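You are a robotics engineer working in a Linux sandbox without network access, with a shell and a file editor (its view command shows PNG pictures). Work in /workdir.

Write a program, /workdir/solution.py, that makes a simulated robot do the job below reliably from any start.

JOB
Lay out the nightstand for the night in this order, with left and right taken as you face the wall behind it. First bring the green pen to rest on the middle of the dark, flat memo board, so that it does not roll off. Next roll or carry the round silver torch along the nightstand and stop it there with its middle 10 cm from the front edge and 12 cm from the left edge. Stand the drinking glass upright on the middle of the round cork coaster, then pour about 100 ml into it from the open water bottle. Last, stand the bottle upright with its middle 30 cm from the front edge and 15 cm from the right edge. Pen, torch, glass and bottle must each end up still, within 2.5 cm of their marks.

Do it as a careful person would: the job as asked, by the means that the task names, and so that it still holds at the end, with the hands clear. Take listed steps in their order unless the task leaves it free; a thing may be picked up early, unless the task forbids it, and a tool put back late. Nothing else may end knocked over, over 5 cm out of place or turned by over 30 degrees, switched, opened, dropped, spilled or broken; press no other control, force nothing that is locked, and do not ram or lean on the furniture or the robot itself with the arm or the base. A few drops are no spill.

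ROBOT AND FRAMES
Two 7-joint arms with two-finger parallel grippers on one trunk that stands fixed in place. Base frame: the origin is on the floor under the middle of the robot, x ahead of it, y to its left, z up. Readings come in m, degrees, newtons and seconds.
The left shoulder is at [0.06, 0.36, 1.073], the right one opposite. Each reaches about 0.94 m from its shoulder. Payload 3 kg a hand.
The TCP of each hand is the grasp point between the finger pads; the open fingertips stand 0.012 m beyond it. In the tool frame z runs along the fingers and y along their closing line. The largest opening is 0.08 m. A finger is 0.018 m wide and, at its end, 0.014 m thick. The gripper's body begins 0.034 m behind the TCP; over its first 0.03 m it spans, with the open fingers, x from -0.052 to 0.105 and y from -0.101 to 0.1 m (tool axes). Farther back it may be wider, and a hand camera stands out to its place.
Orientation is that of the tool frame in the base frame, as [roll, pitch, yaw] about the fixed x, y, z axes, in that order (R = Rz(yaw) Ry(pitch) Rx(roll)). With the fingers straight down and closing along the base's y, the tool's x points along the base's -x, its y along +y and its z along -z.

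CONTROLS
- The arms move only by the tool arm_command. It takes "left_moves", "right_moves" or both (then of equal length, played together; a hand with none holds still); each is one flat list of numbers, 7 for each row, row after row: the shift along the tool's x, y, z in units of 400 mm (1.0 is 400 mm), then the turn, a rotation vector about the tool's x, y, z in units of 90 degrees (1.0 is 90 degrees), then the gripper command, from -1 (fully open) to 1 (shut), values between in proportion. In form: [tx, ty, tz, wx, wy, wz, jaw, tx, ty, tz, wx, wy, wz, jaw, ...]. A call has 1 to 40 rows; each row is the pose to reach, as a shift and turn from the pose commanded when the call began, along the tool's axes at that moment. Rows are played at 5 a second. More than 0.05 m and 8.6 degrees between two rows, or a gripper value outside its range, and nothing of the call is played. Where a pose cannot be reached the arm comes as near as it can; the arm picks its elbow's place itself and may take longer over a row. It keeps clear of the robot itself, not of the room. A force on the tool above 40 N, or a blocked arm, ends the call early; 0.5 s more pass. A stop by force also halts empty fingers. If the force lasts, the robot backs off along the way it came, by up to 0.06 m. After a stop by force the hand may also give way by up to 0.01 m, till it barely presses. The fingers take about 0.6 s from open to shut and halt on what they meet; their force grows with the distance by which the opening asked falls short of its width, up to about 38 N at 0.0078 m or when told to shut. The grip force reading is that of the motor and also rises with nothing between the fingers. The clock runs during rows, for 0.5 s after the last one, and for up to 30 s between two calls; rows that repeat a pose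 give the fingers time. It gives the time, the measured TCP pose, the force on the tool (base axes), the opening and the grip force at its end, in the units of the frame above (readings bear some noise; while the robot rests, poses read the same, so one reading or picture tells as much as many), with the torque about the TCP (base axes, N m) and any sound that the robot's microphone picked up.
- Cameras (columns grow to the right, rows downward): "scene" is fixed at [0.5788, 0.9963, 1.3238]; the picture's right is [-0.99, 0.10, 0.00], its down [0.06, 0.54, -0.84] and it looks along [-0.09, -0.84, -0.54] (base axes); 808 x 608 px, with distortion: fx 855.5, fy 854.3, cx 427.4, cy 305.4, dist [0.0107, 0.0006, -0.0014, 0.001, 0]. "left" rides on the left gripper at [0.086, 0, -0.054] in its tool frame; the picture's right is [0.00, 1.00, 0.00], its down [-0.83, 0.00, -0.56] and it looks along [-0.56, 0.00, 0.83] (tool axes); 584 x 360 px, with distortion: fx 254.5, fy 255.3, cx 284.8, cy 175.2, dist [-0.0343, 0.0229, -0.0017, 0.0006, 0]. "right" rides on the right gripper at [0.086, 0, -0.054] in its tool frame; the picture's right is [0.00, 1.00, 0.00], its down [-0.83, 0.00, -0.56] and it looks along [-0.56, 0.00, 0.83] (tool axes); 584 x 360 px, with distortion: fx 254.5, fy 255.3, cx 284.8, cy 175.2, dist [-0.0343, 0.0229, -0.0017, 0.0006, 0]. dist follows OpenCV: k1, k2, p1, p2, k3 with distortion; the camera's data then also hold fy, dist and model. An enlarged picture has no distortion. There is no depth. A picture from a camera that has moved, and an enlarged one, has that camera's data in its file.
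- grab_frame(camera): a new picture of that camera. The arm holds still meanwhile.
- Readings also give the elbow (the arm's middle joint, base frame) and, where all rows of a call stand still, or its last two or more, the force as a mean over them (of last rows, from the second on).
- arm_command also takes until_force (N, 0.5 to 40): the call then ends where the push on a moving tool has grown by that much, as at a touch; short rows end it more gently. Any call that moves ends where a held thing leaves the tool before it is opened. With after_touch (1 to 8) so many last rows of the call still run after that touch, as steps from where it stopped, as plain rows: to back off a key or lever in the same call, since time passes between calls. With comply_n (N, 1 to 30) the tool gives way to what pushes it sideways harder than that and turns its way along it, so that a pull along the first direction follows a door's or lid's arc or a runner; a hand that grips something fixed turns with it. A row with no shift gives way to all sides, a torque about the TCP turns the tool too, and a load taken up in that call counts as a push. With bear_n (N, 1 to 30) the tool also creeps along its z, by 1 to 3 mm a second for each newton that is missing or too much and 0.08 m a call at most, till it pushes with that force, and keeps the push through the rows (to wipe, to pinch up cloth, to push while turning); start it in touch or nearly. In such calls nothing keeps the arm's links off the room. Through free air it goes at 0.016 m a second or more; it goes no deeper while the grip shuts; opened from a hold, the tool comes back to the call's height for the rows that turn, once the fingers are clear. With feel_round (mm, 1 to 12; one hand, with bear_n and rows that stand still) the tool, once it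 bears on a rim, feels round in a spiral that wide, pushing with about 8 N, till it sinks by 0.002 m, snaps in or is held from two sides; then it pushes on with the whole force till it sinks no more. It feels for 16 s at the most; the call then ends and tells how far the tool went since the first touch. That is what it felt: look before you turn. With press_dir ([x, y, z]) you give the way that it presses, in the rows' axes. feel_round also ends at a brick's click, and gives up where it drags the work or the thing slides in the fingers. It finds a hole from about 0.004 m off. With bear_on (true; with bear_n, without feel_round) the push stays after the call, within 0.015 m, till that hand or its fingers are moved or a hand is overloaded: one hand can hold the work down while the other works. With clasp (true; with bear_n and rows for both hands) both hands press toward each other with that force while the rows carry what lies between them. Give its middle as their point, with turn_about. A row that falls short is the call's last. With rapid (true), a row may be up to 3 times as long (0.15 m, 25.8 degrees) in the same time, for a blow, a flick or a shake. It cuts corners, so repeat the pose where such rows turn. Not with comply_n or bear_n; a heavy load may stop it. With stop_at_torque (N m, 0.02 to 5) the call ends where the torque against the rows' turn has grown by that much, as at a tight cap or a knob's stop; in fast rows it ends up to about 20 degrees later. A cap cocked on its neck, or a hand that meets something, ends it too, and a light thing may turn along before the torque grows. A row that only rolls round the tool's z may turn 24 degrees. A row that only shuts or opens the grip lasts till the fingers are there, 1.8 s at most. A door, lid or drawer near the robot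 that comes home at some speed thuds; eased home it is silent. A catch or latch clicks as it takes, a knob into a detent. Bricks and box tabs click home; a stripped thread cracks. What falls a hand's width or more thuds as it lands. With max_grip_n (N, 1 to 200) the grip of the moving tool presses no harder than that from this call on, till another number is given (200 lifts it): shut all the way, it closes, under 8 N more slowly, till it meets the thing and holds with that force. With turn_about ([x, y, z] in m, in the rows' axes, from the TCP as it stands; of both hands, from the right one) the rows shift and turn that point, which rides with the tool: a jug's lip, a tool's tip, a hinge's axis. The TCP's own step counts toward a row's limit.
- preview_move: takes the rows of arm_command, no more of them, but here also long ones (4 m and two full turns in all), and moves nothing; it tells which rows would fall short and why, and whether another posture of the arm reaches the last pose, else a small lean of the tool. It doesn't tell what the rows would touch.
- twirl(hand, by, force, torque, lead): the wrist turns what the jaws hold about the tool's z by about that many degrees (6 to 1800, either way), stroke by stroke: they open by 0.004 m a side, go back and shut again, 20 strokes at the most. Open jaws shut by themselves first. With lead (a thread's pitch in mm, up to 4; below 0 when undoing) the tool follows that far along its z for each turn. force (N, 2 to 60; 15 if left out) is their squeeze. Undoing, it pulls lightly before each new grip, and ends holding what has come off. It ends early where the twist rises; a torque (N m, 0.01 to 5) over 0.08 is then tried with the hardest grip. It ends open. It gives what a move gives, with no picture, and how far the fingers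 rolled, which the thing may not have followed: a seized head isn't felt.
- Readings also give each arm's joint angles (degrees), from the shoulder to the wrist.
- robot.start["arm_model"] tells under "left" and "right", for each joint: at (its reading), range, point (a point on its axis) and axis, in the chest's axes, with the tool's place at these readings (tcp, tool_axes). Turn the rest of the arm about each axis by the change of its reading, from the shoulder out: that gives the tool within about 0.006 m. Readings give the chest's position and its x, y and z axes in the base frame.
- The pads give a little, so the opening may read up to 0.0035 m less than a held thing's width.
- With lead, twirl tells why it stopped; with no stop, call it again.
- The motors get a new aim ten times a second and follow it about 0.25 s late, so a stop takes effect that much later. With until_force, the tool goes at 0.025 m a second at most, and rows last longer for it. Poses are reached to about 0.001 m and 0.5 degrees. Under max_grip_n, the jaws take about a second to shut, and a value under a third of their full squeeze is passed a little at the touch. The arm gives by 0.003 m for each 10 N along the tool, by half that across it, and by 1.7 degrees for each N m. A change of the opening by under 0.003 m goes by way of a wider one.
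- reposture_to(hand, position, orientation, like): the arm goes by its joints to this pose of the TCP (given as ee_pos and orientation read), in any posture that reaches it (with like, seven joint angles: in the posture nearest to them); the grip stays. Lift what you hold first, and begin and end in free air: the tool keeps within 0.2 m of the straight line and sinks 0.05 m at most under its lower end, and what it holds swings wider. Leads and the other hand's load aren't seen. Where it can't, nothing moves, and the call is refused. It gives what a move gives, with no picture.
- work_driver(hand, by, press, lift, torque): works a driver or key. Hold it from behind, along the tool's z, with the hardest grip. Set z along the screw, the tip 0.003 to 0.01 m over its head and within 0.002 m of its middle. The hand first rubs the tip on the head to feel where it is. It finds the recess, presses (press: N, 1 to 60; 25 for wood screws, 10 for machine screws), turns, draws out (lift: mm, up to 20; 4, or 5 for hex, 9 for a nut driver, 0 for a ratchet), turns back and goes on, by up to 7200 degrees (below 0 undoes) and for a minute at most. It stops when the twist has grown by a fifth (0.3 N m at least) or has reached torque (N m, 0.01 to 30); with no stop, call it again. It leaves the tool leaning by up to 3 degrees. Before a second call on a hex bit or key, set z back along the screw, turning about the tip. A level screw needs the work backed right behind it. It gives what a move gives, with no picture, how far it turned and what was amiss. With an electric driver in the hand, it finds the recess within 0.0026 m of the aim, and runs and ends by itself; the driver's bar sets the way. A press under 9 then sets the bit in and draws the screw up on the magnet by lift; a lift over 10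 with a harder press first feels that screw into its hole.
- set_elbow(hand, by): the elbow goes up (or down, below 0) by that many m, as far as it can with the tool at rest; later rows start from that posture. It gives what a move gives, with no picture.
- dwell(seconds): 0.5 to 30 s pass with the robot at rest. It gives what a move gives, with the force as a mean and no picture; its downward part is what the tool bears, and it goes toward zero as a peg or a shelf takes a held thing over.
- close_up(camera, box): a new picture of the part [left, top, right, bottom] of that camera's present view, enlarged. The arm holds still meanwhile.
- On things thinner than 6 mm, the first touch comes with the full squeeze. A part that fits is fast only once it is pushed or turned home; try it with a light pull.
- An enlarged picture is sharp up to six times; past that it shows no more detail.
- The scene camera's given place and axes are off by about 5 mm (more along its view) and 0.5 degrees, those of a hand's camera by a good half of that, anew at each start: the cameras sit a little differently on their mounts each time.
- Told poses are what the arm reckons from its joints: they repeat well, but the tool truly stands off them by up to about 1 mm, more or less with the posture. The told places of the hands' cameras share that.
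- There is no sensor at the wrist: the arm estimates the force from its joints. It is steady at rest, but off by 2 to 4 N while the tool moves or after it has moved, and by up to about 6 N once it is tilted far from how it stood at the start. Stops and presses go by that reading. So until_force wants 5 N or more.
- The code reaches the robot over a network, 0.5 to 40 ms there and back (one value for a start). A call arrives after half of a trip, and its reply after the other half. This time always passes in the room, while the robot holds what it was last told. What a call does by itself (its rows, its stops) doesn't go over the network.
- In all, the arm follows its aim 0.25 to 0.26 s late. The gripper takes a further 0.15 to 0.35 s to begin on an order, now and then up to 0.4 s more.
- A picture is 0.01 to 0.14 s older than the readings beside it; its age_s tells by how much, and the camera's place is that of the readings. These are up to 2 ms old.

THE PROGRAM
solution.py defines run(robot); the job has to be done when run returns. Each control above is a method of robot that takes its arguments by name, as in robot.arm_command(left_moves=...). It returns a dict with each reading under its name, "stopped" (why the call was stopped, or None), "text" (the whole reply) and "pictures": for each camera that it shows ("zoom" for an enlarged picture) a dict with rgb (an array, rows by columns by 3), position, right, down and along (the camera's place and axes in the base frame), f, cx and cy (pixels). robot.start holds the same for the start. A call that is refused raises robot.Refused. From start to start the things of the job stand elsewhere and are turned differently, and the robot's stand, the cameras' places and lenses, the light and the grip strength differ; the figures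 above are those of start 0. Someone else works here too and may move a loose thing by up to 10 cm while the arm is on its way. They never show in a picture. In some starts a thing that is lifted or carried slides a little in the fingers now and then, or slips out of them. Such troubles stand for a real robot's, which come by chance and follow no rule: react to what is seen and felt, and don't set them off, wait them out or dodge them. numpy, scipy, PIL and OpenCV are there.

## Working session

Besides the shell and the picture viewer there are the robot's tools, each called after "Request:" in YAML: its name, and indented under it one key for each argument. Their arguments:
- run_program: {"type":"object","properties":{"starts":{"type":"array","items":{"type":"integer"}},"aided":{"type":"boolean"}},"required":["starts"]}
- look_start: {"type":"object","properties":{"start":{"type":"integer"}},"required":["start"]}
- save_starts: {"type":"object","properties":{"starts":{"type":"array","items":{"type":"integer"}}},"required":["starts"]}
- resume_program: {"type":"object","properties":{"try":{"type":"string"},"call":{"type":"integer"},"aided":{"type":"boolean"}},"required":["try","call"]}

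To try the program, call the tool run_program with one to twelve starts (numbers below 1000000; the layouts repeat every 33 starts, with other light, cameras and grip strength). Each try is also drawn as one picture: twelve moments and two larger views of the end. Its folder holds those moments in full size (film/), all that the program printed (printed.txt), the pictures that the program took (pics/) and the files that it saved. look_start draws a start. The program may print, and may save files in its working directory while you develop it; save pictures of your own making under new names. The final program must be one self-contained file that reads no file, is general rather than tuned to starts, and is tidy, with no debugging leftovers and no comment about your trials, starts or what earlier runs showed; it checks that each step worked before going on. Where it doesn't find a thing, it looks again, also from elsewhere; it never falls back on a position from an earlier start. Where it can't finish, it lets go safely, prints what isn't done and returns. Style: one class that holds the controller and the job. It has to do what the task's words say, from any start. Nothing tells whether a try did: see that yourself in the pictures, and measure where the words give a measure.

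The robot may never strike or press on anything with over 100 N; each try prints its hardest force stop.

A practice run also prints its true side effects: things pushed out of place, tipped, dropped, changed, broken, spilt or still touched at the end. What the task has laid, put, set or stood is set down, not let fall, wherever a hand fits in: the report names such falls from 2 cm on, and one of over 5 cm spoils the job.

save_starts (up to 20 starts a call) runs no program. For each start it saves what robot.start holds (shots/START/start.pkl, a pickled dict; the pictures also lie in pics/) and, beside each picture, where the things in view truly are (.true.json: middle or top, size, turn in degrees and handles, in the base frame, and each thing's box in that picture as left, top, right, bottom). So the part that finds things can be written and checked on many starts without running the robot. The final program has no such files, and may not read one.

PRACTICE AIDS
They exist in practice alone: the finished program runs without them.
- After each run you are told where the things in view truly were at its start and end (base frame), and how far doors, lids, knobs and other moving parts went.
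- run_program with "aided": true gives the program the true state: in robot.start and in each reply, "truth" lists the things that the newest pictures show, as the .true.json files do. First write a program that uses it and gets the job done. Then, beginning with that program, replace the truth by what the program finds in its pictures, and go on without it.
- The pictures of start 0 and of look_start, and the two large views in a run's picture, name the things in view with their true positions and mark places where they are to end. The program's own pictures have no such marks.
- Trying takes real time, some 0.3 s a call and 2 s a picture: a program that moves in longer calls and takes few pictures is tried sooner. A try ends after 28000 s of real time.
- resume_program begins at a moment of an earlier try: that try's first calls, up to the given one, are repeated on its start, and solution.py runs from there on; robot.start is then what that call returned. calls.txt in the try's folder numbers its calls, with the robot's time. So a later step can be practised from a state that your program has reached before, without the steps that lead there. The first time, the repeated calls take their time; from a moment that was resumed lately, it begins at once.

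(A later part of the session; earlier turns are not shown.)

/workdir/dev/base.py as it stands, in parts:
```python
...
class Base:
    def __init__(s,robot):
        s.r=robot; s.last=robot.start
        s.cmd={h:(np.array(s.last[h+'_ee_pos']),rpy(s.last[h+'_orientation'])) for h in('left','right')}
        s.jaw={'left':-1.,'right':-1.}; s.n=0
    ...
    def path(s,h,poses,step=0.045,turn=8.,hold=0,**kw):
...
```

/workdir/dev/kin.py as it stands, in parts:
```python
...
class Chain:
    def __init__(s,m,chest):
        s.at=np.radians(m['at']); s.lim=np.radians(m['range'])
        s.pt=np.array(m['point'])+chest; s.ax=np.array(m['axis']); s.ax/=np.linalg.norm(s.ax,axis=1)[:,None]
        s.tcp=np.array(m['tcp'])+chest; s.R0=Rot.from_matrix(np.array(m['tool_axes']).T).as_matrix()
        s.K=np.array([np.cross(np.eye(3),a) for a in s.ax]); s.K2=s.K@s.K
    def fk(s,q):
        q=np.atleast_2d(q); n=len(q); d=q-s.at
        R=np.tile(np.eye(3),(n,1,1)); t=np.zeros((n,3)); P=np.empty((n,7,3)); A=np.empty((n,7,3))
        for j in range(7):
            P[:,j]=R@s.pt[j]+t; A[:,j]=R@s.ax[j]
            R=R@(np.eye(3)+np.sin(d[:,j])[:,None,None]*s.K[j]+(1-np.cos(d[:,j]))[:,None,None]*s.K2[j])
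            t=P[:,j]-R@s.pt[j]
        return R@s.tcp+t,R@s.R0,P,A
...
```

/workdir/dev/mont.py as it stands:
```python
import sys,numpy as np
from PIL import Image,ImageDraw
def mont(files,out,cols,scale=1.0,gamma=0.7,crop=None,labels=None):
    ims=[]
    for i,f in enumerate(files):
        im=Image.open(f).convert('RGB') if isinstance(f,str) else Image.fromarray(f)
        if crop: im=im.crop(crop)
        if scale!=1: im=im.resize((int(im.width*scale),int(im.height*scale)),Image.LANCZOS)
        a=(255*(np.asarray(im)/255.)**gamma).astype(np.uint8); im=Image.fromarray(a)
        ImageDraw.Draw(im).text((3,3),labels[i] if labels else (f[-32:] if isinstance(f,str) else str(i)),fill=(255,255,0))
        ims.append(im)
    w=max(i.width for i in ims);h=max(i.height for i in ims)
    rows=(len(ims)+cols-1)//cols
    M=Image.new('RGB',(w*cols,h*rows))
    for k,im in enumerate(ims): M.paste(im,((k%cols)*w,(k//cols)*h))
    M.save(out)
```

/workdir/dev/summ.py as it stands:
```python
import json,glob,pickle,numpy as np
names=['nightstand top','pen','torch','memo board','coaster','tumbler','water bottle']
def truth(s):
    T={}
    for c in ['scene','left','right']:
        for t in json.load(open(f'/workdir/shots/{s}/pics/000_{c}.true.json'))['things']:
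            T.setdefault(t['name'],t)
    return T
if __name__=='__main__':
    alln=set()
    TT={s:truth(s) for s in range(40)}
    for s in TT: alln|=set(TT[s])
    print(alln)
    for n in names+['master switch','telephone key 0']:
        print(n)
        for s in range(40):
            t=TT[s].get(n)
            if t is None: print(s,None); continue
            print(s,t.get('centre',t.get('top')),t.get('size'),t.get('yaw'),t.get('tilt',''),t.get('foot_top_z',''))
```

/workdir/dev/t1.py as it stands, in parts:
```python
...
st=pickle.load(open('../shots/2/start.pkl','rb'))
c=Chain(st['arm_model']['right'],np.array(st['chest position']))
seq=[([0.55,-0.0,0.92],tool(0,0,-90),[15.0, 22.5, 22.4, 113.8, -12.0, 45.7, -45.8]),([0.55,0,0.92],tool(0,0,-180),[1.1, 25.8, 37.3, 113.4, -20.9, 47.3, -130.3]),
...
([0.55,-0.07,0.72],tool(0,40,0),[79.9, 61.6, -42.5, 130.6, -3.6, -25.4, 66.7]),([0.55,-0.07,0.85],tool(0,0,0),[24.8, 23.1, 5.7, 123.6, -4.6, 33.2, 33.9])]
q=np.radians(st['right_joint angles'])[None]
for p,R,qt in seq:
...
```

```bash
mkdir -p /workdir/dev/parts; cd /workdir/dev/parts; cat > 00_head.py <<'E'
"""Lays out a nightstand: pen on the memo board, torch on its mark, glass on the coaster, a pour, bottle on its mark.

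A pose is [x, y, z, heading, pitch, lean_x, lean_y] in m and degrees: the fingers point straight down, are pitched
toward the heading and then leaned by a level rotation vector. A thing is [x, y, z of its foot, yaw]. Places on the
nightstand (u, v) count from the middle of its front edge, u toward the wall and v to the left.
"""
from itertools import product

import cv2
import numpy as np
from scipy.optimize import least_squares, minimize
from scipy.spatial.transform import Rotation

HANDS = ('left', 'right')
OTHER = {'left': 'right', 'right': 'left'}
HEADINGS = {'left': (-225, 95), 'right': (-95, 225)}
WATCH = {'left': [0.43, 0.33, 0.99, -10, 0, -20, 0], 'right': [0.43, -0.29, 1.0, 10, 0, 20, 0]}
WIDE = 0.08

TOP, DEPTH, WIDTH = 0.55, 0.40, 0.55
MARKS = {'torch': (0.10, WIDTH / 2 - 0.12), 'bottle': (0.30, 0.15 - WIDTH / 2)}
RESTS_ON = {'pen': 'board', 'glass': 'coaster'}
POUR_ML = 100

# Round things: places along the axis and the radius at each. Lying ones have their axis at the given height.
PROFILES = {
    'pen': ([-0.071, -0.054, 0.072], [0.001, 0.005, 0.005]),
    'torch': ([-0.083, -0.04, -0.025, 0.083], [0.022, 0.022, 0.0155, 0.0155]),
    'coaster': ([0, 0.006], [0.05, 0.05]),
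    'glass': ([0, 0.092], [0.035, 0.039]),
    'bottle': ([0, 0.108, 0.12, 0.131, 0.142, 0.152, 0.157, 0.1595, 0.162, 0.175],
               [0.028, 0.028, 0.0255, 0.021, 0.017, 0.0135, 0.0125, 0.0152, 0.0124, 0.0124]),
}
LYING = {'pen': 0.005, 'torch': 0.0205}
BOARD = (0.11, 0.172, 0.007)

# Ways to hold: opening on the way in, squeeze in N, and the openings that tell of a good hold.
GRIPS = {
    'pen': (0.03, 20, (0.005, 0.0135)),
    'torch': (0.056, 30, (0.024, 0.036)),
    'rim': (0.028, 30, (0.0004, 0.009)),
    'neck': (0.06, 35, (0.02, 0.033)),
    'body': (WIDE, 35, (0.049, 0.059)),
}

# What stands round the things, as blocks (low corner, high corner, slanted faces as normal and point) in (u, v, z).
FURNITURE = [
    ((0.403, -2, 0), (2, 2, 2), []),                                                         # wall
    ((0.392, -0.07, 0.765), (2, 0.13, 0.88), []),                                            # light switches
    ((0.19, 0.065, 0), (0.39, 0.26, 2), [((-0.113, 0, 1), (0.216, 0, 0.583))]),              # telephone
    ((0.203, 0.161, 0), (0.38, 0.211, 2), [((-0.113, 0, 1), (0.203, 0, 0.614))]),            # its handset
    ((0.176, 0.185, 0), (0.2, 0.28, 0.59), []),                                              # its cord
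    ((0.352, -0.213, 0), (0.388, -0.177, 0.567), []),                                        # the bottle's lid
    ((0.22, -2, 0), (2, -0.19, 0.9), [((-0.66, 0.75, 0), (0.343, -0.19, 0))]),               # right pillow
    ((0.205, 0.205, 0), (2, 2, 0.97), [((-0.913, 0, 0.407), (0.205, 0, 0.58))]),             # left pillow
    ((-2, 0.28, 0), (2, 2, 0.575), []),                                                      # left bed
    ((-2, -2, 0), (2, -0.3, 0.575), []),                                                     # right bed
    ((-0.02, -2, 0), (0.22, -0.42, 0.95), []),                                               # bag on the bed
    ((-0.2, -2, 0), (0.2, -0.52, 1.09), []),                                                 # its handles
]
STAND = ((-2, -0.5, 0), (0.165, 0.5, 0.74), [])
FLAT_BONUS = 0.011    # flat supports may be passed this much closer than other things
SAFE, ROOMY = 0.005, 0.02


class NightstandJob:
    def __init__(self, robot):
        self.robot = robot
        self.state = robot.start
        self.chains = {hand: self.read_chain(hand) for hand in HANDS}
        self.pose = {hand: self.read_pose(hand) for hand in HANDS}
        self.opening = {hand: WIDE for hand in HANDS}
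        self.origin = None
        self.things = {}
        self.held = None
        self.poured = 0.0

E
cat > 10_geom.py <<'E'
    # ---------------------------------------------------------------- poses and kinematics

    @staticmethod
    def rotation(pose):
        pose = np.asarray(pose, float)
        flat = np.radians(pose.reshape(-1, 7))
        zero = np.zeros(len(flat))
        turn = (Rotation.from_rotvec(np.c_[zero, zero, flat[:, 3]]) * Rotation.from_rotvec(np.c_[flat[:, 5:], zero])
                * Rotation.from_rotvec(np.c_[zero, -flat[:, 4], zero]))
        return (turn.as_matrix() * [-1, 1, -1]).reshape(*pose.shape[:-1], 3, 3)

    @staticmethod
    def shifted(pose, by):
        pose = np.array(pose, float)
        pose[..., :3] += by
        return pose

    @staticmethod
    def spun(vectors, degrees):
        """Vectors turned about the upright axis."""
        vectors, cos, sin = np.asarray(vectors, float), np.cos(np.radians(degrees)), np.sin(np.radians(degrees))
        x, y, z = np.moveaxis(vectors, -1, 0)
        return np.stack(np.broadcast_arrays(cos * x - sin * y, sin * x + cos * y, z), -1)

    @staticmethod
    def sampled(waypoints, step, turn):
        """Paths (..., waypoint, 7) filled in so that no step is longer than given."""
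        waypoints = np.asarray(waypoints, float)
        rows = [waypoints[..., :1, :]]
        for k in range(waypoints.shape[-2] - 1):
            start = waypoints[..., k:k + 1, :]
            change = waypoints[..., k + 1:k + 2, :] - start
            count = int(np.ceil(max(np.linalg.norm(change[..., :3], axis=-1).max() / step,
                                    np.linalg.norm(change[..., 3:], axis=-1).max() / turn, 1)))
            rows.append(start + change * np.arange(1, count + 1)[:, None] / count)
        return np.concatenate(rows, -2)

    def measured(self, hand):
        turn = Rotation.from_euler('xyz', self.state[hand + '_orientation'], degrees=True)
        return np.array(self.state[hand + '_ee_pos']), turn.as_matrix()

    def joints(self, hand):
        return np.radians(self.state[hand + '_joint angles'])

    def read_pose(self, hand):
        place, turn = self.measured(hand)
        heading, lean, pitch = Rotation.from_matrix(turn * [-1, 1, -1]).as_euler('ZXY', degrees=True)
        return np.r_[place, heading, -pitch, lean, 0]

    def read_chain(self, hand):
        model, chest = self.robot.start['arm_model'][hand], np.array(self.robot.start['chest position'])
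        axes = np.array(model['axis']) / np.linalg.norm(model['axis'], axis=1)[:, None]
        return dict(at=np.radians(model['at']), range=np.radians(model['range']), points=model['point'] + chest,
                    axes=axes, cross=np.array([np.cross(np.eye(3), axis) for axis in axes]), tcp=model['tcp'] + chest,
                    tool=Rotation.from_matrix(np.transpose(model['tool_axes'])).as_matrix())

    def forward(self, hand, angles):
        """Tool place and axes, and each joint's point and axis, for a batch of postures."""
        chain = self.chains[hand]
        turn, shift = np.tile(np.eye(3), (len(angles), 1, 1)), np.zeros((len(angles), 3))
        points, axes = np.empty((2, len(angles), 7, 3))
        for j, cross in enumerate(chain['cross']):
            points[:, j], axes[:, j] = turn @ chain['points'][j] + shift, turn @ chain['axes'][j]
            angle = (angles[:, j] - chain['at'][j])[:, None, None]
            turn = turn @ (np.eye(3) + np.sin(angle) * cross + (1 - np.cos(angle)) * (cross @ cross))
            shift = points[:, j] - turn @ chain['points'][j]
        return turn @ chain['tcp'] + shift, turn @ chain['tool'], points, axes

    def trace(self, hand, paths):
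        """Follows paths from the present posture. Gives each one's ease (degrees left to the nearest joint limit,
        stretched elbow or wrist flip; below zero it cannot be followed) and the arm's spheres along it."""
        low, high = self.chains[hand]['range'].T.copy()
        low[3] = np.radians(40)
        angles = np.tile(self.joints(hand), (len(paths), 1))
        turns, ease, spheres = self.rotation(paths), np.full(len(paths), 30.0), []
        for k in range(paths.shape[1]):
            before = angles
            for _ in range(3):
                place, turn, points, axes = self.forward(hand, angles)
                jacobian = np.concatenate([np.cross(axes, place[:, None] - points), axes], 2)
                error = np.c_[paths[:, k, :3] - place,
                              Rotation.from_matrix(turns[:, k] @ turn.transpose(0, 2, 1)).as_rotvec()]
                normal = jacobian.transpose(0, 2, 1) @ jacobian + 1e-4 * np.eye(6)
                angles = angles + (jacobian @ np.linalg.solve(normal, error[..., None]))[..., 0]
            if k:
                spare = np.degrees(np.minimum(angles - low, high - angles).min(1))
                ease = np.minimum.reduce([ease, spare, 45 - np.degrees(np.abs(angles - before).max(1))])
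                ease[np.linalg.norm(error[:, :3], axis=1) > 0.003] = -30
            spheres.append(self.arm_spheres(points, axes))
        return ease, np.stack(spheres, 1)

    # ---------------------------------------------------------------- shapes and clearance

    @staticmethod
    def arm_spheres(points, axes):
        """Wrist, forearm and elbow as spheres (x, y, z, radius)."""
        along, aside, radius = np.array([[0, 0, 0.2, 0.4, 0.6, 0.8, 1], [0, 0.08, 0.07, 0.045, 0, 0, 0],
                                         [0.06, 0.055, 0.055, 0.06, 0.075, 0.08, 0.08]])[..., None]
        centres = points[:, 5:6] + along * (points[:, 3:4] - points[:, 5:6]) + aside * axes[:, 5:6]
        return np.concatenate([centres, np.broadcast_to(radius, (len(points), 7, 1))], 2)

    @staticmethod
    def finger_spheres(opening):
        return np.array([(x, side * (opening / 2 + out * thick), z, 0) for x, side, out, (z, thick) in product(
            (-0.009, 0.009), (-1, 1), (0, 1), ((0.012, 0.014), (-0.009, 0.0145), (-0.022, 0.021), (-0.034, 0.0265)))])

    @staticmethod
    def hand_spheres():
        """The hand without its fingers, in the tool frame: palm, the box on its back, camera, mount and wrist."""
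        outline = ((0.007, -0.035), (0.02, -0.035), (0.023, -0.047), (0.026, -0.06), (0.03, -0.08), (0.032, -0.1))
        palm = [(side * x, y, z, 0) for side, (x, z), y in product((-1, 1), outline, np.linspace(-0.1, 0.1, 15))]
        box = product((-0.052, -0.035), (-0.016, 0, 0.016), (-0.044, -0.066, -0.088), (0,))
        camera = [(0.086 - 0.56 * a - 0.83 * b, y, -0.054 + 0.83 * a - 0.56 * b, 0)
                  for a, b, y in product(*[(-0.0135, 0.0135)] * 3)]
        rest = [(0.086, 0, -0.054, 0.0135), (0.068, 0, -0.07, 0.009), (0.05, 0, -0.085, 0.009),
                (0, 0, -0.13, 0.046), (0, 0, -0.175, 0.05), (0, 0, -0.225, 0.052),
                (0, 0.06, -0.125, 0.03), (0, -0.06, -0.125, 0.03)]
        return np.array(palm + list(box) + camera + rest)

    @staticmethod
    def axis_frame(name, thing):
        """Origin of a round thing's profile and its axes, the last of them along its length."""
        cos, sin = np.cos(np.radians(thing[3])), np.sin(np.radians(thing[3]))
        if name in LYING:
            return thing[:3] + [0, 0, LYING[name]], np.array([[-sin, cos, 0], [0, 0, 1], [cos, sin, 0]])
        return thing[:3], np.eye(3)

    def surface(self, name, thing, around=12):
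        """Points on the skin of a round thing."""
        places, radii = PROFILES[name]
        along = np.linspace(places[0], places[-1], 10)[:, None]
        angle, radius = np.arange(around) * 2 * np.pi / around, np.interp(along, places, radii)
        local = np.stack(np.broadcast_arrays(radius * np.cos(angle), radius * np.sin(angle), along), -1)
        origin, axes = self.axis_frame(name, thing)
        return origin + local.reshape(-1, 3) @ axes

    def distance(self, name, thing, points):
        """About how far points lie outside a thing."""
        if name == 'board':
            local = self.spun(points - thing[:3], -thing[3])
            return (np.abs(local) - np.multiply(BOARD, (0.5, 0.5, 1))).max(-1)
        (places, radii), (origin, axes) = PROFILES[name], self.axis_frame(name, thing)
        x, y, along = np.moveaxis((points - origin) @ axes.T, -1, 0)
        return np.maximum.reduce([np.hypot(x, y) - np.interp(along, places, radii),
                                  along - places[-1], places[0] - along])

    @staticmethod
    def block_distance(block, points):
        low, high, faces = block
        gaps = [np.maximum(low[k] - points[..., k], points[..., k] - high[k]) for k in range(3)]
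        gaps += [(points - point) @ (normal / np.linalg.norm(normal)) for normal, point in faces]
        return np.maximum.reduce(gaps)

    def obstacles(self, skip):
        """Distance functions of everything in the room but the things named."""
        table = ((0, -WIDTH / 2, 0), (DEPTH, WIDTH / 2, TOP - FLAT_BONUS), [])
        found = [lambda p, block=block: self.block_distance(block, p - self.origin) for block in FURNITURE + [table]]
        found.append(lambda p: self.block_distance(STAND, p))
        for name, thing in self.things.items():
            if name not in skip:
                thing = thing - [0, 0, FLAT_BONUS * (name in RESTS_ON.values()), 0]
                found.append(lambda p, name=name, thing=thing: self.distance(name, thing, p))
        return found

    def clearance(self, poses, spheres, obstacles):
        """The least gap, up to ROOMY, between spheres that ride on the tool and the obstacles, for each pose."""
        flat = np.reshape(poses, (-1, 7))
        turns, least = self.rotation(flat), np.full(len(flat), ROOMY)
        cell = np.unique(np.floor(spheres[:, :3] / 0.07 + 0.5), axis=0, return_inverse=True)[1].ravel()
        for group in (spheres[cell == k] for k in range(cell.max() + 1)):
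            middle = group[:, :3].mean(0)
            reach = 1.2 * (np.linalg.norm(group[:, :3] - middle, axis=1) + group[:, 3]).max()
            centres = flat[:, :3] + turns @ middle
            for gap in obstacles:
                near = np.flatnonzero(gap(centres) - reach < least)
                if len(near):
                    points = flat[near, None, :3] + group[:, :3] @ turns[near].transpose(0, 2, 1)
                    least[near] = np.minimum(least[near], (gap(points) - group[:, 3]).min(1))
        return least.reshape(np.shape(poses)[:-1])

    def tool_spheres(self, opening, load=()):
        return np.vstack([self.hand_spheres(), self.finger_spheres(opening), np.reshape(load, (-1, 4))])

    def arm_clearance(self, hand, paths, spheres, obstacles):
        """The least gap of the arm to the obstacles, and of arm and hand to the other arm, for each path."""
        least = np.min([(gap(spheres[..., :3]) - spheres[..., 3]).min((1, 2)) for gap in obstacles], 0)
        place, turn, points, axes = self.forward(OTHER[hand], self.joints(OTHER[hand])[None])
        bulk = np.array([(0, -0.055, -0.06, 0.075), (0, 0.055, -0.06, 0.075), (0.06, 0, -0.06, 0.05),
                         (0, 0, -0.19, 0.07)])
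        theirs = np.r_[self.arm_spheres(points, axes)[0], np.c_[place + bulk[:, :3] @ turn[0].T, bulk[:, 3]]]
        centres = paths[..., None, :3] + bulk[:, :3] @ np.swapaxes(self.rotation(paths), -1, -2)
        ours = np.concatenate([centres, spheres[..., :3]], 2)
        radii = np.r_[bulk[:, 3], spheres[0, 0, :, 3]]
        for sphere in theirs:
            gaps = np.linalg.norm(ours - sphere[:3], axis=-1) - radii - sphere[3]
            least = np.minimum(least, gaps.min((1, 2)) - 0.015)
        return np.minimum(least, ROOMY)

E
```

```text
(no output)
```

```bash
cd /workdir/dev/parts; cat > 20_plan.py <<'E'
    # ---------------------------------------------------------------- planning

    @staticmethod
    def tightness(gap, least=SAFE):
        return np.where(gap < least, np.inf, 6 * ((ROOMY - gap) / (ROOMY - SAFE)) ** 2)

    def best_of(self, hand, options, costs, spheres, obstacles, checked=slice(None), least=SAFE, fixed=None):
        """Of ways given by waypoints, the cheapest that the arm can follow and whose checked part leaves room."""
        best, order = (np.inf, None), np.argsort(costs)
        order = order[np.isfinite(costs[order])][:900]
        for batch in (order[k:k + 60] for k in range(0, len(order), 60)):
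            if costs[batch[0]] >= best[0]:
                break
            paths = self.sampled(options[batch], 0.06, 12)
            ease, arm = self.trace(hand, paths)
            fine = ease > 3
            if not fine.any():
                continue
            batch, ease = batch[fine], ease[fine]
            gap = self.arm_clearance(hand, paths[fine], arm[fine], obstacles)
            part = self.sampled(options[batch][:, checked], 0.012, 6)
            gap = np.minimum(gap, self.clearance(part, spheres, obstacles).min(1))
            scores = costs[batch] + self.tightness(gap, least) + 3 * (np.maximum(15 - ease, 0) / 12) ** 2
            if scores.min() < best[0]:
                best = scores.min(), batch[scores.argmin()]
        return best

    def ways(self, start, ends):
        """A few ways of the empty hand from a pose to each of some poses: straight, or by way of free air."""
        start, ends = np.broadcast_arrays(start, ends)
        options = [np.stack([start, start, ends, ends], 1)]
        for height, keep in ((0.82, 1), (0.86, 0), (0.86, 0.6)):
            vias = np.stack([start, ends], 1)
            vias[..., 0] = np.minimum(vias[..., 0], self.origin[0] + (0.25 if keep == 1 else 0.15))
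            vias[..., 2] = np.maximum(vias[..., 2], height)
            vias[..., 4:] *= keep
            options.append(np.concatenate([start[:, None], vias, ends[:, None]], 1))
        options = np.stack(options, 1)
        steps = np.diff(options, axis=2)
        lengths = np.maximum(np.linalg.norm(steps[..., :3], axis=-1), np.linalg.norm(steps[..., 3:], axis=-1) / 200)
        return options, lengths.sum(2)

    def way_in(self, grasps):
        """For grasp poses: the pose to look from, the pose just above, and the grasp."""
        above = self.shifted(grasps, (0, 0, 0.025))
        return np.stack([self.shifted(above, -0.06 * self.rotation(grasps)[..., 2]), above, grasps], -2)

    def grasps(self, hand, name, grip):
        """The poses in which a hand could hold a thing, and how awkward each is."""
        thing, (low, high), rows = self.things[name], HEADINGS[hand], []
        lengthwise = [thing[3] + flip for flip in range(-360, 361, 180) if low <= thing[3] + flip <= high]
        around = np.arange(low, high + 1, 10)
        if grip in ('pen', 'fence'):
            askew = (0,) if grip == 'pen' else (-45, -30, -15, 0, 15, 30, 45)
            for heading, along, pitch, skew in product(lengthwise, np.arange(-3, 3) * 0.015, (0, -12, 12, -24, -35), askew):
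                height = 0.0015 + 0.012 * np.cos(np.radians(pitch)) + 0.009 * abs(np.sin(np.radians(pitch)))
                rows.append([*self.spun([along, 0, height], thing[3]), heading + skew, pitch, 0, 0,
                             (along / 0.028) ** 2 + (pitch / 25) ** 2 + (skew / 45) ** 2])
        elif grip == 'torch':
            for heading, along, pitch, lean in product(lengthwise, (0.021, 0.034), (0, -12, 12, -24, -35),
                                                       (0, -6, 6, -12, 12)):
                rows.append([*self.spun([along, 0, 0.022 + abs(lean) / 6000], thing[3]), heading, pitch, lean, 0,
                             (along - 0.021) * 60 + (pitch / 30) ** 2 + (lean / 15) ** 2])
        elif grip == 'rim':
            for heading, side, pitch in product(around, (-1, 1), (0, -15, 15, -28, 28, -40)):
                rows.append([*self.spun([0, side * 0.0372, 0.083], heading), heading, pitch, -2.5 * side, 0,
                             (pitch / 30) ** 2])
        elif grip == 'neck':
            for heading, pitch in product(around, (0, -15, 15, -30, 30, -45)):
                rows.append([0, 0, 0.16, heading, pitch, 0, 0, (pitch / 40) ** 2])
        else:
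            for heading, dip in product(np.arange(150, 251, 8), (20, 26, 32)):
                rows.append([*self.spun([0.003, 0, 0.099], heading), heading, dip - 90, 0, 0, (dip / 30) ** 2])
        rows = np.array(rows)
        return self.shifted(rows[:, :7], thing[:3]), rows[:, 7]

    def mark(self, name):
        """Where a thing is to end: the middle of its foot."""
        if name in MARKS:
            return self.origin + [*MARKS[name], TOP]
        return self.things[RESTS_ON[name]][:3] + [0, 0, BOARD[2] if name == 'pen' else PROFILES['coaster'][0][-1]]

    def targets(self, name, purpose):
        """Places to set a thing down as [x, y, z, turn], and how unwelcome each is."""
        thing = self.things[name]
        if purpose == 'drag':
            return np.array([[*(thing[:3] + self.spun([0.05, 0, 0], thing[3] + side)), 0] for side in (-90, 90)]), np.zeros(2)
        if purpose == 'mark':
            turns = np.arange(-90, 91, 15.0) if name in LYING else np.arange(-120, 121, 15.0)
            costs = (turns / 120) ** 2
            if name in LYING:
                lengthwise = 90 + (self.things['board'][3] if name == 'pen' else 0)
                turns = np.r_[turns, (lengthwise - thing[3] + 90) % 180 - 90]
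                costs = (turns / 120) ** 2 + 3 * np.sin(np.radians(thing[3] + turns - lengthwise)) ** 2
            return np.c_[np.tile(self.mark(name), (len(turns), 1)), turns], costs
        spots = np.array(list(product(np.arange(0.06, 0.3, 0.035), np.arange(-0.19, 0.16, 0.035), (TOP,)))) + self.origin
        handy = self.origin + ((0.245, -0.16, TOP) if name == 'bottle' else (0.09, -0.03, TOP))
        costs = np.linalg.norm(spots - handy, axis=1) * 20
        costs[np.linalg.norm(spots - self.mark(name), axis=1) < 0.05] = np.inf
        costs[np.linalg.norm(spots - thing[:3], axis=1) < 0.03] = np.inf
        foot = self.surface(name, thing) - thing[:3]
        for other in set(self.things) - {name}:
            costs[self.distance(other, self.things[other], spots[:, None] + foot).min(1) < 0.004] = np.inf
        chosen = [k for k in np.argsort(costs)[:8] if np.isfinite(costs[k])]
        turns = (0, -45, 45, -90, 90)
        return (np.array([[*spots[k], turn] for k in chosen for turn in turns]).reshape(-1, 4),
                np.array([costs[k] + (turn / 120) ** 2 for k in chosen for turn in turns]))

    def placings(self, name, grasps, grip, purpose):
        """For each grasp and target: the hand's pose at the target, and its cost with the room that is left there."""
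        thing, (targets, costs) = self.things[name], self.targets(name, purpose)
        obstacles = self.obstacles({name})
        poses = np.repeat(grasps[:, None], len(targets), 1)
        poses[..., :3] = targets[:, :3] + self.spun(grasps[:, None, :3] - thing[:3], targets[:, 3])
        poses[..., 3] += targets[:, 3]
        gap = self.clearance(self.way_in(poses), self.tool_spheres(GRIPS[grip][0]), obstacles).min(-1)
        skins = np.array([self.surface(name, target + [0, 0, 0, thing[3]]) for target in targets])
        room = np.min([distance(skins).min(1) for distance in obstacles], 0)
        return poses, costs + self.tightness(gap) + self.tightness(np.minimum(room, ROOMY), 0.002) / 2

    def plan_grasp(self, hand, name, grip, purpose):
        """The best way for a hand to take a thing so that it can also set it down: cost, way there, way in."""
        grasps, costs = self.grasps(hand, name, grip)
        tool = self.tool_spheres(GRIPS[grip][0])
        entries = self.sampled(self.way_in(grasps), 0.03, 10)
        costs = costs + self.tightness(self.clearance(entries, tool, self.obstacles({name})).min(1))
        chosen = [k for k in np.argsort(costs)[:160] if np.isfinite(costs[k])]
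        if not chosen or not len(self.targets(name, purpose)[0]):
            return np.inf, None, None
        grasps, costs, entries = grasps[chosen], costs[chosen], self.way_in(grasps[chosen])
        places, place_costs = self.placings(name, grasps, grip, purpose)
        ways, lengths = self.ways(self.pose[hand], entries[:, 0])
        ranked = np.argsort(place_costs, 1)[:, :3]
        g, w, p = np.indices((len(grasps), ways.shape[1], ranked.shape[1])).reshape(3, -1)
        p = ranked[g, p]
        options = np.concatenate([ways[g, w], entries[g, 2:], self.way_in(places[g, p])[:, ::-2]], 1)
        costs = costs[g] + place_costs[g, p] + lengths[g, w] + (lengths[g, 0] > 0.04)
        cost, k = self.best_of(hand, options, costs, tool, self.obstacles(()), slice(4))
        return (cost, None, None) if k is None else (cost, ways[g[k], w[k]], entries[g[k]])

    def plan_fetch(self, name, hands, for_pour):
        """Hand, grip, purpose and ways: straight to the mark if that can be done, else to a handier place first."""
        usual = {'glass': 'rim', 'bottle': 'neck'}.get(name, name)
        choices = [('body' if for_pour else usual, 'mark', 0), (usual, 'aside', 7)]
        choices += [('fence', 'drag', 4)] * (name == 'pen')
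        best = (np.inf,)
        for (grip, purpose, extra), hand in product(choices, hands):
            if extra < best[0] - 2 and (grip != 'body' or hand == 'right'):
                cost, way, entry = self.plan_grasp(hand, name, grip, purpose)
                if cost + extra < best[0]:
                    best = cost + extra, hand, grip, purpose, way, entry
        if len(best) == 1:
            return None
        print(f'  plan {name}: {best[1:4]} cost {best[0]:.1f} pose', np.round(best[5][2] - np.r_[self.things[name][:3], 0, 0, 0, 0], 3).tolist())  # DEV
        return best[1:]

    def load_spheres(self):
        """The held thing's skin in the tool frame."""
        name, grasp = self.held
        skin = (self.surface(name, self.things[name]) - grasp[:3]) @ self.rotation(grasp)
        return np.c_[skin, np.zeros(len(skin))]

    def plan_carry(self, hand, grip, ends, costs, tails):
        """The lowest roomy way of the held thing to above one of the end poses, from which the tail can follow."""
        name, grasp = self.held
        start, level = self.pose[hand], grasp[2] - self.things[name][2] + TOP + BOARD[2]
        spheres, obstacles = self.tool_spheres(GRIPS[grip][2][1], self.load_spheres()), self.obstacles({name})
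        chosen = [k for k in np.argsort(costs)[:5] if np.isfinite(costs[k])]
        options, prices, picks = [], [], []
        for k, rise in product(chosen, (0.011, 0.028, 0.05, 0.075, 0.11)):
            first, last = start.copy(), ends[k].copy()
            first[2] = last[2] = level + rise
            across = self.spun(last[:3] - first[:3], 90) / max(np.linalg.norm(last[:3] - first[:3]), 1e-3)
            vias = [((first + last)[:3] / 2 + aside * across, 0.5) for aside in (0, -0.04, 0.04, -0.08, 0.08, -0.13, 0.13)]
            vias += [(end[:3] + self.spun([0.055, 0, 0], way), share)
                     for (end, share), way in product(((first, 0), (last, 1)), (90, 135, 180, 225, 270))]
            for place, share in vias:
                via = np.r_[place, (first + share * (last - first))[3:]]
                length = np.linalg.norm(via[:3] - first[:3]) + np.linalg.norm(via[:3] - last[:3])
                off_table = place[0] < self.origin[0] + 0.03
                options.append([start, first, via, last, *tails[k]])
                prices.append(costs[k] + 70 * rise + 6 * length + 3 * off_table)
                picks.append(k)
        if not options:
            return None
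        options = np.array(options)
        for least in (SAFE, 0.0):
            cost, best = self.best_of(hand, options, np.array(prices), spheres, obstacles, slice(1, 4), least)
            if best is not None:
                print(f'  carry {name}: cost {cost:.1f} rise {options[best, 1, 2] - level:.3f} turn {options[best, 3, 3] - grasp[3]:.0f}')  # DEV
                return options[best, :4], picks[best]
        return None

E
cat > 30_ctrl.py <<'E'
    # ---------------------------------------------------------------- moving

    def send(self, hand, places, turns, **options):
        """One call of the arm through these tool poses, reckoned from where the tool stands."""
        place, turn = self.measured(hand)
        jaw = np.full(len(places), 1 - 2 * self.opening[hand] / WIDE)
        rows = np.c_[(places - place) @ turn / 0.4, Rotation.from_matrix(turn.T @ turns).as_rotvec() / (np.pi / 2), jaw]
        self.state = self.robot.arm_command(**{hand + '_moves': rows.ravel().tolist()}, **options)
        return self.state['stopped']

    def move(self, hand, waypoints, step=0.038, turn=7.5, **options):
        """Moves through the waypoints; tells whether the last was reached with no stop."""
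        waypoints = [self.pose[hand], *np.reshape(waypoints, (-1, 7))]
        waypoints = waypoints[:1] + [b for a, b in zip(waypoints, waypoints[1:]) if np.abs(b - a).max() > 1e-5]
        path = self.sampled(waypoints, step, turn)
        for first in range(1, len(path), 40):
            rows = path[first:first + 40]
            stopped = self.send(hand, rows[:, :3], self.rotation(rows), **options)
            place, axes = self.measured(hand)
            misses = np.linalg.norm(path[:, :3] - place, axis=1) + 0.1 * np.linalg.norm(self.rotation(path) - axes, axis=(1, 2))
            if stopped or misses[first + len(rows) - 1] > 0.012:
                print('  stop', hand, stopped, np.round(place - rows[-1, :3], 4))  # DEV
                self.pose[hand] = np.r_[place, path[misses.argmin(), 3:]]
                return False
        self.pose[hand] = path[-1]
        if not options and np.linalg.norm(self.measured(hand)[0] - path[-1, :3]) > 0.0015:
            self.send(hand, path[-1:, :3], self.rotation(path[-1:]))
        return True

    def set_jaws(self, hand, opening, **options):
        self.opening[hand] = opening
        place, turn = self.measured(hand)
        self.send(hand, np.tile(place, (3, 1)), np.tile(turn, (3, 1, 1)), **options)

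    def holds(self, hand, grip):
        low, high = GRIPS[grip][2]
        return low <= self.state[hand + '_gripper_width'] <= high

    def withdraw(self, hand):
        """Brings an empty hand back to where it watches from."""
        options, lengths = self.ways(self.pose[hand], np.array([WATCH[hand]], float))
        for least in (SAFE, -0.02):
            best = self.best_of(hand, options[0], lengths[0], self.tool_spheres(self.opening[hand]),
                                self.obstacles(()), least=least)[1]
            if best is not None:
                break
        self.move(hand, options[0, 2 if best is None else best])
        print('  home', hand, best, np.round(np.degrees(self.joints(hand))).tolist())  # DEV

E
cat > 50_job.py <<'E'
    # ---------------------------------------------------------------- the job

    def miss(self, name):
        return np.linalg.norm((self.things[name][:3] - self.mark(name))[:2])

    def reach(self, name, for_pour):
        """Brings a hand before a thing, looking again until thing and plan agree."""
        plan = self.plan_fetch(name, HANDS, for_pour)
        if plan is None:
            return None
        hand = plan[0]
        for _ in range(4):
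            _, grip, purpose, way, entry = plan
            self.opening[hand] = WIDE
            if not self.move(hand, way):
                break
            self.look_closely(hand, name)
            plan = self.plan_fetch(name, [hand], for_pour)
            if plan is None:
                break
            change = np.abs(plan[4][0] - self.pose[hand])
            if change[:3].max() < 0.02 and change[3:].max() < 12:
                return plan
        self.withdraw(hand)
        return None

    def take(self, hand, name, grip, entry):
        """Goes down round a thing and shuts the fingers; tells whether they hold it."""
        opening, squeeze, _ = GRIPS[grip]
        self.opening[hand] = opening
        self.move(hand, entry[0])
        self.set_jaws(hand, opening)
        if self.move(hand, entry[1], step=0.015) and self.move(hand, entry[2], step=0.005, until_force=8):
            self.set_jaws(hand, 0, max_grip_n=squeeze)
            print('  grip', name, self.state[hand + '_gripper_width'], self.state[hand + '_grasp_force'])  # DEV
            if self.holds(hand, grip):
                self.held = name, self.pose[hand]
                return True
        return False

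    def let_go(self, hand, grip):
        self.set_jaws(hand, GRIPS[grip][0])
        self.held = None
        self.move(hand, self.way_in(self.pose[hand])[1::-1], step=0.012)

    def set_down(self, hand, place):
        """Lowers the held thing until it touches; tells whether it did so about where it should."""
        for _ in range(3):
            self.move(hand, self.shifted(place, (0, 0, -0.004)), step=0.002, until_force=6)
            if self.pose[hand][2] < place[2] + 0.004:
                return True
        return False

    def carry(self, hand, grip, way):
        return self.move(hand, way[1], step=0.005) and self.move(hand, way[2:], step=0.014, turn=5) and self.holds(hand, grip)

    def deliver(self, hand, grip, purpose):
        """Carries the held thing to its target, looks whether that is still there, and sets it down."""
        name, grasp = self.held
        place = grasp
        for _ in range(4):
            places, costs = self.placings(name, grasp[None], grip, purpose)
            plan = self.plan_carry(hand, grip, places[0], costs[0], self.way_in(places[0])[:, ::-2])
            if plan is None:
                break
            place = places[0, plan[1]]
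            if not self.carry(hand, grip, plan[0]):
                break
            mark = self.mark(name)
            self.look_closely(hand, RESTS_ON.get(name, name))
            if np.linalg.norm(self.mark(name) - mark) < 0.004:
                break
        if self.holds(hand, grip):
            self.set_down(hand, np.r_[self.pose[hand][:2], place[2], self.pose[hand][3:]])
        turn = self.pose[hand][3] - grasp[3]
        foot = self.pose[hand][:3] + self.spun(self.things[name][:3] - grasp[:3], turn)
        self.things[name] = np.r_[foot, self.things[name][3] + turn]

    def drag(self, hand, name, entry):
        """Draws a thing that lies too tight to be gripped out into the open, between open fingers."""
        places, costs = self.placings(name, entry[2:], 'fence', 'drag')
        self.move(hand, entry[0])
        self.set_jaws(hand, GRIPS['fence'][0])
        if self.move(hand, entry[1], step=0.015) and self.move(hand, entry[2], step=0.005, until_force=8):
            self.move(hand, places[0, costs.argmin()], step=0.004, until_force=10)

    def handle(self, name, for_pour=False):
        """One go at a thing: fetch it, pour from it if that is due, set it down and clear the hand."""
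        plan = self.reach(name, for_pour)
        if plan is None:
            return
        hand, grip, purpose, _, entry = plan
        if purpose == 'drag':
            self.drag(hand, name, entry)
        elif self.take(hand, name, grip, entry):
            if grip == 'body':
                self.pour(hand)
            self.deliver(hand, grip, purpose)
        self.let_go(hand, grip)
        self.withdraw(hand)

    def next_step(self):
        for name in ('pen', 'torch', 'glass'):
            if self.miss(name) > 0.012:
                return name
        if self.poured < POUR_ML - 15:
            return 'pour'
        return 'bottle' if self.miss('bottle') > 0.012 else None

    def run(self):
        for hand in HANDS:
            self.move(hand, WATCH[hand])
        for _ in range(12):
            self.survey()
            step = self.next_step()
            print(f"t={self.state['time_s']:.0f} next: {step}")
            if step is None:
                return
            self.handle('bottle' if step == 'pour' else step, step == 'pour')


def run(robot):
    NightstandJob(robot).run()
E
cat > 45_pour.py <<'E'
    # ---------------------------------------------------------------- pouring

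    def pour_poses(self, heading, skew, tilts):
        """Hand poses that tip the held bottle over the glass; skew is the pour's way from straight ahead."""
        name, grasp = self.held
        tilts, way = np.asarray(tilts, float), heading + 180 + skew
        along = np.interp(tilts, (0, 20, 40, 55, 90), (-0.072, -0.05, -0.025, -0.012, -0.012))
        above = np.interp(tilts, (0, 20, 40, 55, 65, 78, 90), (0.102, 0.102, 0.078, 0.05, 0.037, 0.024, 0.02))
        lips = self.things['glass'][:3] + self.spun(np.c_[along, 0 * along, PROFILES['glass'][0][-1] + above], way)
        height, radius = (values[-1] for values in PROFILES['bottle'])
        lip = self.spun(self.things[name][:3] - grasp[:3], heading - grasp[3]) + self.spun([radius, 0, height], way)
        upright = np.r_[0, 0, 0, heading, grasp[4:]]
        poses = np.tile(upright, (len(tilts), 1))
        poses[:, 5:] = tilts[:, None] * self.spun([0, 1, 0], 180 + skew)[:2]
        poses[:, :3] = lips - self.rotation(poses) @ (lip @ self.rotation(upright))
        return poses

    def plan_pour(self, hand):
        ways = list(product(np.arange(150, 251, 12), (0, 20, 35, 50, 65, -20, -35, -50)))
        tails = np.array([self.pour_poses(*way, np.arange(0, 87, 8.6)) for way in ways])
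        spheres = self.tool_spheres(GRIPS['body'][2][1], self.load_spheres())
        gap = self.clearance(tails, spheres, self.obstacles({'bottle'})).min(1)
        costs = self.tightness(gap) + ((tails[:, 0, 3] - self.pose[hand][3]) / 60) ** 2
        ease, _ = self.trace(hand, self.sampled(np.concatenate([np.tile(self.pose[hand], (len(ways), 1, 1)), tails], 1), 0.06, 9))
        costs = costs + np.where(ease > 3, 3 * (np.maximum(25 - ease, 0) / 12) ** 2, np.inf)
        plan = self.plan_carry(hand, 'body', tails[:, 0], costs, tails)
        if plan: print('  pour plan', ways[plan[1]], 'gap %.3f ease %.0f' % (gap[plan[1]], ease[plan[1]]))  # DEV
        return plan and (plan[0], ways[plan[1]])

    def pour(self, hand):
        plan = self.plan_pour(hand)
        if plan is None or not self.carry(hand, 'body', plan[0]):
            return
        self.move(hand, self.pour_poses(*plan[1], np.arange(0, 81, 4)), step=0.015, turn=5)
        self.move(hand, self.pour_poses(*plan[1], np.arange(80, -1, -4)), step=0.015, turn=5)
        self.poured = 100

E
cat > 40_see.py <<'E'
    # ---------------------------------------------------------------- seeing

    def survey(self):
        self.origin, self.things = self.robot.world()

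    def look_closely(self, hand, name):
        things = self.robot.world()[1]
        self.things.update({k: v for k, v in things.items() if not self.held or k != self.held[0]})

E
sed -i "s/    'neck': (0.06, 35, (0.02, 0.033)),/    'neck': (0.06, 35, (0.02, 0.033)),\n    'fence': (0.046, 0, (0, 0)),/" 00_head.py
cd ..; cat > build.sh <<'E'
#!/bin/sh
# usage: build.sh out [see-part] [pour-part]
cd /workdir/dev/parts
cat 00_head.py 10_geom.py 20_plan.py 30_ctrl.py ${2:-40_see.py} ${3:-45_pour.py} 50_job.py > $1
E
chmod +x build.sh; ./build.sh /workdir/dev/job_dry.py
cat > fake.py <<'E'
import numpy as np,pickle,sys,time,importlib
from scipy.spatial.transform import Rotation as Rot
from kin import Chain
from summ import truth
NM={'pen':'pen','torch':'torch','memo board':'board','coaster':'coaster','tumbler':'glass','water bottle':'bottle'}
def world_of(T):
    n=T['nightstand top'];c=n.get('centre',n.get('top'));o=np.array([c[0]-0.2,c[1]-0.0014,0])
    th={}
    for k,v in NM.items():
        if k in T:
            t=T[k];p=t.get('centre',t.get('top'))
            th[v]=np.array([p[0],p[1],t['foot_top_z'][0],(t['yaw']+(360 if v in('pen','torch') else 180))%360-180 if v in('pen','torch','board') else 0.])
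    return o,th
class Fake:
    class Refused(Exception): pass
    def __init__(s,n,jig=None):
        s.start=pickle.load(open(f'/workdir/shots/{n}/start.pkl','rb'))
        s.ch={h:Chain(s.start['arm_model'][h],np.array(s.start['chest position'])) for h in('left','right')}
        s.q={h:np.radians(s.start[h+'_joint angles'])[None] for h in s.ch}
        s.cmd={h:(np.array(s.start[h+'_ee_pos']),Rot.from_euler('xyz',s.start[h+'_orientation'],degrees=True).as_matrix()) for h in s.ch}
        s.w={h:0.08 for h in s.ch}; s.o,s.th=world_of(truth(n)); s.held=None; s.t=0; s.minease=99; s.calls=0
    def world(s): return s.o.copy(),{k:v.copy() for k,v in s.th.items()}
    def reply(s,stopped=None):
        r={'stopped':stopped,'time_s':s.t}
        for h in s.ch:
            p,R,_,_=s.ch[h].fk(s.q[h])
            r.update({h+'_ee_pos':p[0].tolist(),h+'_orientation':Rot.from_matrix(R[0]).as_euler('xyz',degrees=True).tolist(),h+'_joint angles':np.degrees(s.q[h][0]).tolist(),h+'_gripper_width':s.w[h],h+'_grasp_force':0})
        return r
    def arm_command(s,left_moves=None,right_moves=None,**kw):
        h='left' if left_moves else 'right'; rows=np.reshape(left_moves or right_moves,(-1,7)); assert len(rows)<=40
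        d=np.diff(np.r_[np.zeros((1,7)),rows],axis=0); assert np.linalg.norm(d[:,:3],axis=1).max()*0.4<0.05,'row too long'
        Rs=Rot.from_rotvec(np.r_[np.zeros((1,3)),rows[:,3:6]]*np.pi/2); assert np.degrees((Rs[:-1].inv()*Rs[1:]).magnitude()).max()<8.6,'turn too big'
        p0,R0=s.cmd[h]; s.t+=0.5; s.calls+=1; stopped=None
        for row in rows:
            p=p0+R0@row[:3]*0.4; R=R0@Rot.from_rotvec(row[3:6]*np.pi/2).as_matrix(); s.t+=0.2
            pp,RR=s.cmd[h]
            s.q[h]=s.ch[h].step(s.q[h],p[None],R[None]); s.cmd[h]=(p,R)
            s.minease=min(s.minease,np.degrees(np.minimum(s.q[h][0]-s.ch[h].lim[:,0],s.ch[h].lim[:,1]-s.q[h][0]).min()))
            w=(1-row[6])*0.04
            if s.held and s.held[0]==h:
                if w>0: s.th[s.held[1]][2]=s.support(s.th[s.held[1]]); s.held=None; s.w[h]=w; continue
                _,n,rel,ax=s.held; a=R@ax; s.th[n]=np.r_[p+R@rel,np.degrees(np.arctan2(a[1],a[0]))]
                if 'until_force' in kw and s.th[n][2]<=s.support(s.th[n]): stopped='force'; break
            elif w<=0:
                n=min(('pen','torch','glass','bottle'),key=lambda n:np.linalg.norm(s.th[n][:3]+[0,0,{'glass':0.08,'bottle':0.13}.get(n,0.01)]-p))
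                y=np.radians(s.th[n][3]); s.held=(h,n,R.T@(s.th[n][:3]-p),R.T@[np.cos(y),np.sin(y),0])
                s.w[h]={'pen':0.009,'torch':0.03,'glass':0.003,'bottle':0.055 if p[2]<0.68 else 0.028}[n]
            else:
                s.w[h]=w
                if abs(w-0.046)<1e-4 and p[2]<0.575 and pp[2]<0.575: s.th['pen'][:2]+=(p-pp)[:2]*0.75
        return s.reply(stopped)
    def support(s,t):
        if np.linalg.norm(t[:2]-s.th['coaster'][:2])<0.05: return 0.556
        if np.linalg.norm(t[:2]-s.th['board'][:2])<0.055: return 0.557
        return 0.55
if __name__=='__main__':
    J=importlib.import_module('job_dry')
    for n in map(int,sys.argv[1:]):
        t=time.process_time(); f=Fake(n); j=J.NightstandJob(f); print('=== start',n); j.run()
        print('  END',n,j.next_step(),'sim %.0f cpu %.0f calls %d minease %.0f'%(f.t,time.process_time()-t,f.calls,f.minease))
E
export OMP_NUM_THREADS=1 OPENBLAS_NUM_THREADS=1; python3 fake.py 0 8
```

```text
=== start 0
t=4 next: pen
  plan pen: ('right', 'pen', 'mark') cost 5.8 pose [0.0, 0.0, 0.013, 90.0, 0.0, 0.0, 0.0]
  plan pen: ('right', 'pen', 'mark') cost 4.3 pose [0.0, 0.0, 0.013, 90.0, 0.0, 0.0, 0.0]
  grip pen 0.009 0
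  carry pen: cost 5.5 rise 0.011 turn -15
  stop right force [0.     0.     0.0037]
  home right 0 [-15.0, -24.0, 18.0, 153.0, 32.0, 57.0, -28.0]
t=26 next: torch
  plan torch: ('right', 'torch', 'mark') cost 4.2 pose [0.0, 0.021, 0.023, 90.0, 0.0, -6.0, 0.0]
  plan torch: ('right', 'torch', 'mark') cost 2.7 pose [0.0, 0.021, 0.023, 90.0, 0.0, -6.0, 0.0]
  grip torch 0.03 0
  carry torch: cost 5.0 rise 0.011 turn 30
  stop right force [0.     0.     0.0037]
  home right 0 [-14.0, -24.0, 18.0, 153.0, 32.0, 57.0, -28.0]
t=50 next: glass
  plan glass: ('right', 'rim', 'mark') cost 2.5 pose [-0.03, -0.021, 0.083, -55.0, 0.0, 2.5, 0.0]
  plan glass: ('right', 'rim', 'mark') cost 1.1 pose [-0.03, -0.021, 0.083, -55.0, 0.0, 2.5, 0.0]
  grip glass 0.003 0
  carry glass: cost 2.7 rise 0.011 turn 30
  stop right force [0.     0.     0.0036]
  home right 0 [-31.0, -27.0, 33.0, 152.0, 39.0, 61.0, -34.0]
t=70 next: pour
  plan bottle: ('right', 'body', 'mark') cost 11.0 pose [-0.003, 0.0, 0.099, 174.0, -64.0, 0.0, 0.0]
  plan bottle: ('right', 'body', 'mark') cost 9.1 pose [-0.003, 0.0, 0.099, 174.0, -64.0, 0.0, 0.0]
  grip bottle 0.055 0
  carry bottle: cost 14.4 rise 0.011 turn 0
  pour plan (np.int64(174), 50) gap 0.010 ease 25
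  carry bottle: cost 7.4 rise 0.028 turn -30
  stop right force [0.     0.     0.0039]
  home right 0 [-38.0, -29.0, 40.0, 152.0, 43.0, 64.0, -36.0]
t=111 next: None
  END 0 None sim 111 cpu 8 calls 50 minease 16
=== start 8
t=3 next: pen
  plan pen: ('right', 'pen', 'mark') cost 5.5 pose [0.0, 0.0, 0.013, 90.0, 0.0, 0.0, 0.0]
  plan pen: ('right', 'pen', 'mark') cost 4.1 pose [0.0, 0.0, 0.013, 90.0, 0.0, 0.0, 0.0]
  grip pen 0.009 0
  carry pen: cost 5.4 rise 0.011 turn 15
  stop right force [0.     0.     0.0037]
  home right 1 [-1.0, -23.0, 4.0, 154.0, 27.0, 55.0, -24.0]
t=26 next: torch
  plan torch: ('right', 'torch', 'mark') cost 4.3 pose [0.0, 0.021, 0.023, 90.0, 0.0, -6.0, 0.0]
  plan torch: ('right', 'torch', 'mark') cost 2.7 pose [0.0, 0.021, 0.023, 90.0, 0.0, -6.0, 0.0]
  grip torch 0.03 0
  carry torch: cost 5.5 rise 0.011 turn 30
  stop right force [0.     0.     0.0037]
  home right 0 [-12.0, -23.0, 15.0, 153.0, 31.0, 57.0, -27.0]
t=52 next: glass
t=52 next: glass
t=52 next: glass
t=52 next: glass
t=52 next: glass
t=52 next: glass
t=52 next: glass
t=52 next: glass
t=52 next: glass
t=52 next: glass
  END 8 glass sim 52 cpu 5 calls 24 minease 18
```

```bash
cd /workdir/dev; python3 - <<'E'
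import pickle,numpy as np
from mont import mont
from base import *
ims=[];lab=[]
for i in range(13):
    p=pickle.load(open(f'/workdir/runs/005_start8/o{i}.pkl','rb'))
    print(i,p['rgb'].shape,np.round(p['position'],2),np.round(p['along'],2))
    if p['rgb'].shape[1]<600: ims.append(p['rgb']);lab.append(str(i))
mont(ims[:12],'m1.png',3,0.9,0.7,labels=lab)
E
```

```text
0 (360, 584, 3) [0.33 0.19 0.97] [ 0.56 -0.   -0.83]
1 (360, 584, 3) [0.33 0.   0.97] [ 0.56 -0.   -0.83]
2 (360, 584, 3) [0.41 0.   0.86] [ 0.56 -0.   -0.83]
3 (360, 584, 3) [0.62 0.14 0.9 ] [-0.   -0.56 -0.83]
4 (360, 584, 3) [ 0.62 -0.04  0.95] [ 0.    0.56 -0.83]
5 (360, 584, 3) [ 0.5  -0.04  0.71] [ 0.    0.56 -0.83]
6 (360, 584, 3) [0.41 0.19 0.71] [ 0.56 -0.01 -0.83]
7 (360, 584, 3) [0.41 0.19 0.65] [ 0.56 -0.   -0.83]
8 (360, 584, 3) [0.41 0.19 0.65] [ 0.56 -0.   -0.83]
9 (360, 584, 3) [0.52 0.03 0.8 ] [ 0.65 -0.11 -0.75]
10 (360, 584, 3) [0.47 0.03 0.95] [ 0.65 -0.11 -0.75]
11 (360, 584, 3) [0.46 0.13 0.94] [ 0.6  -0.5  -0.63]
12 (360, 584, 3) [0.52 0.14 1.03] [ 0.41 -0.67 -0.62]
```

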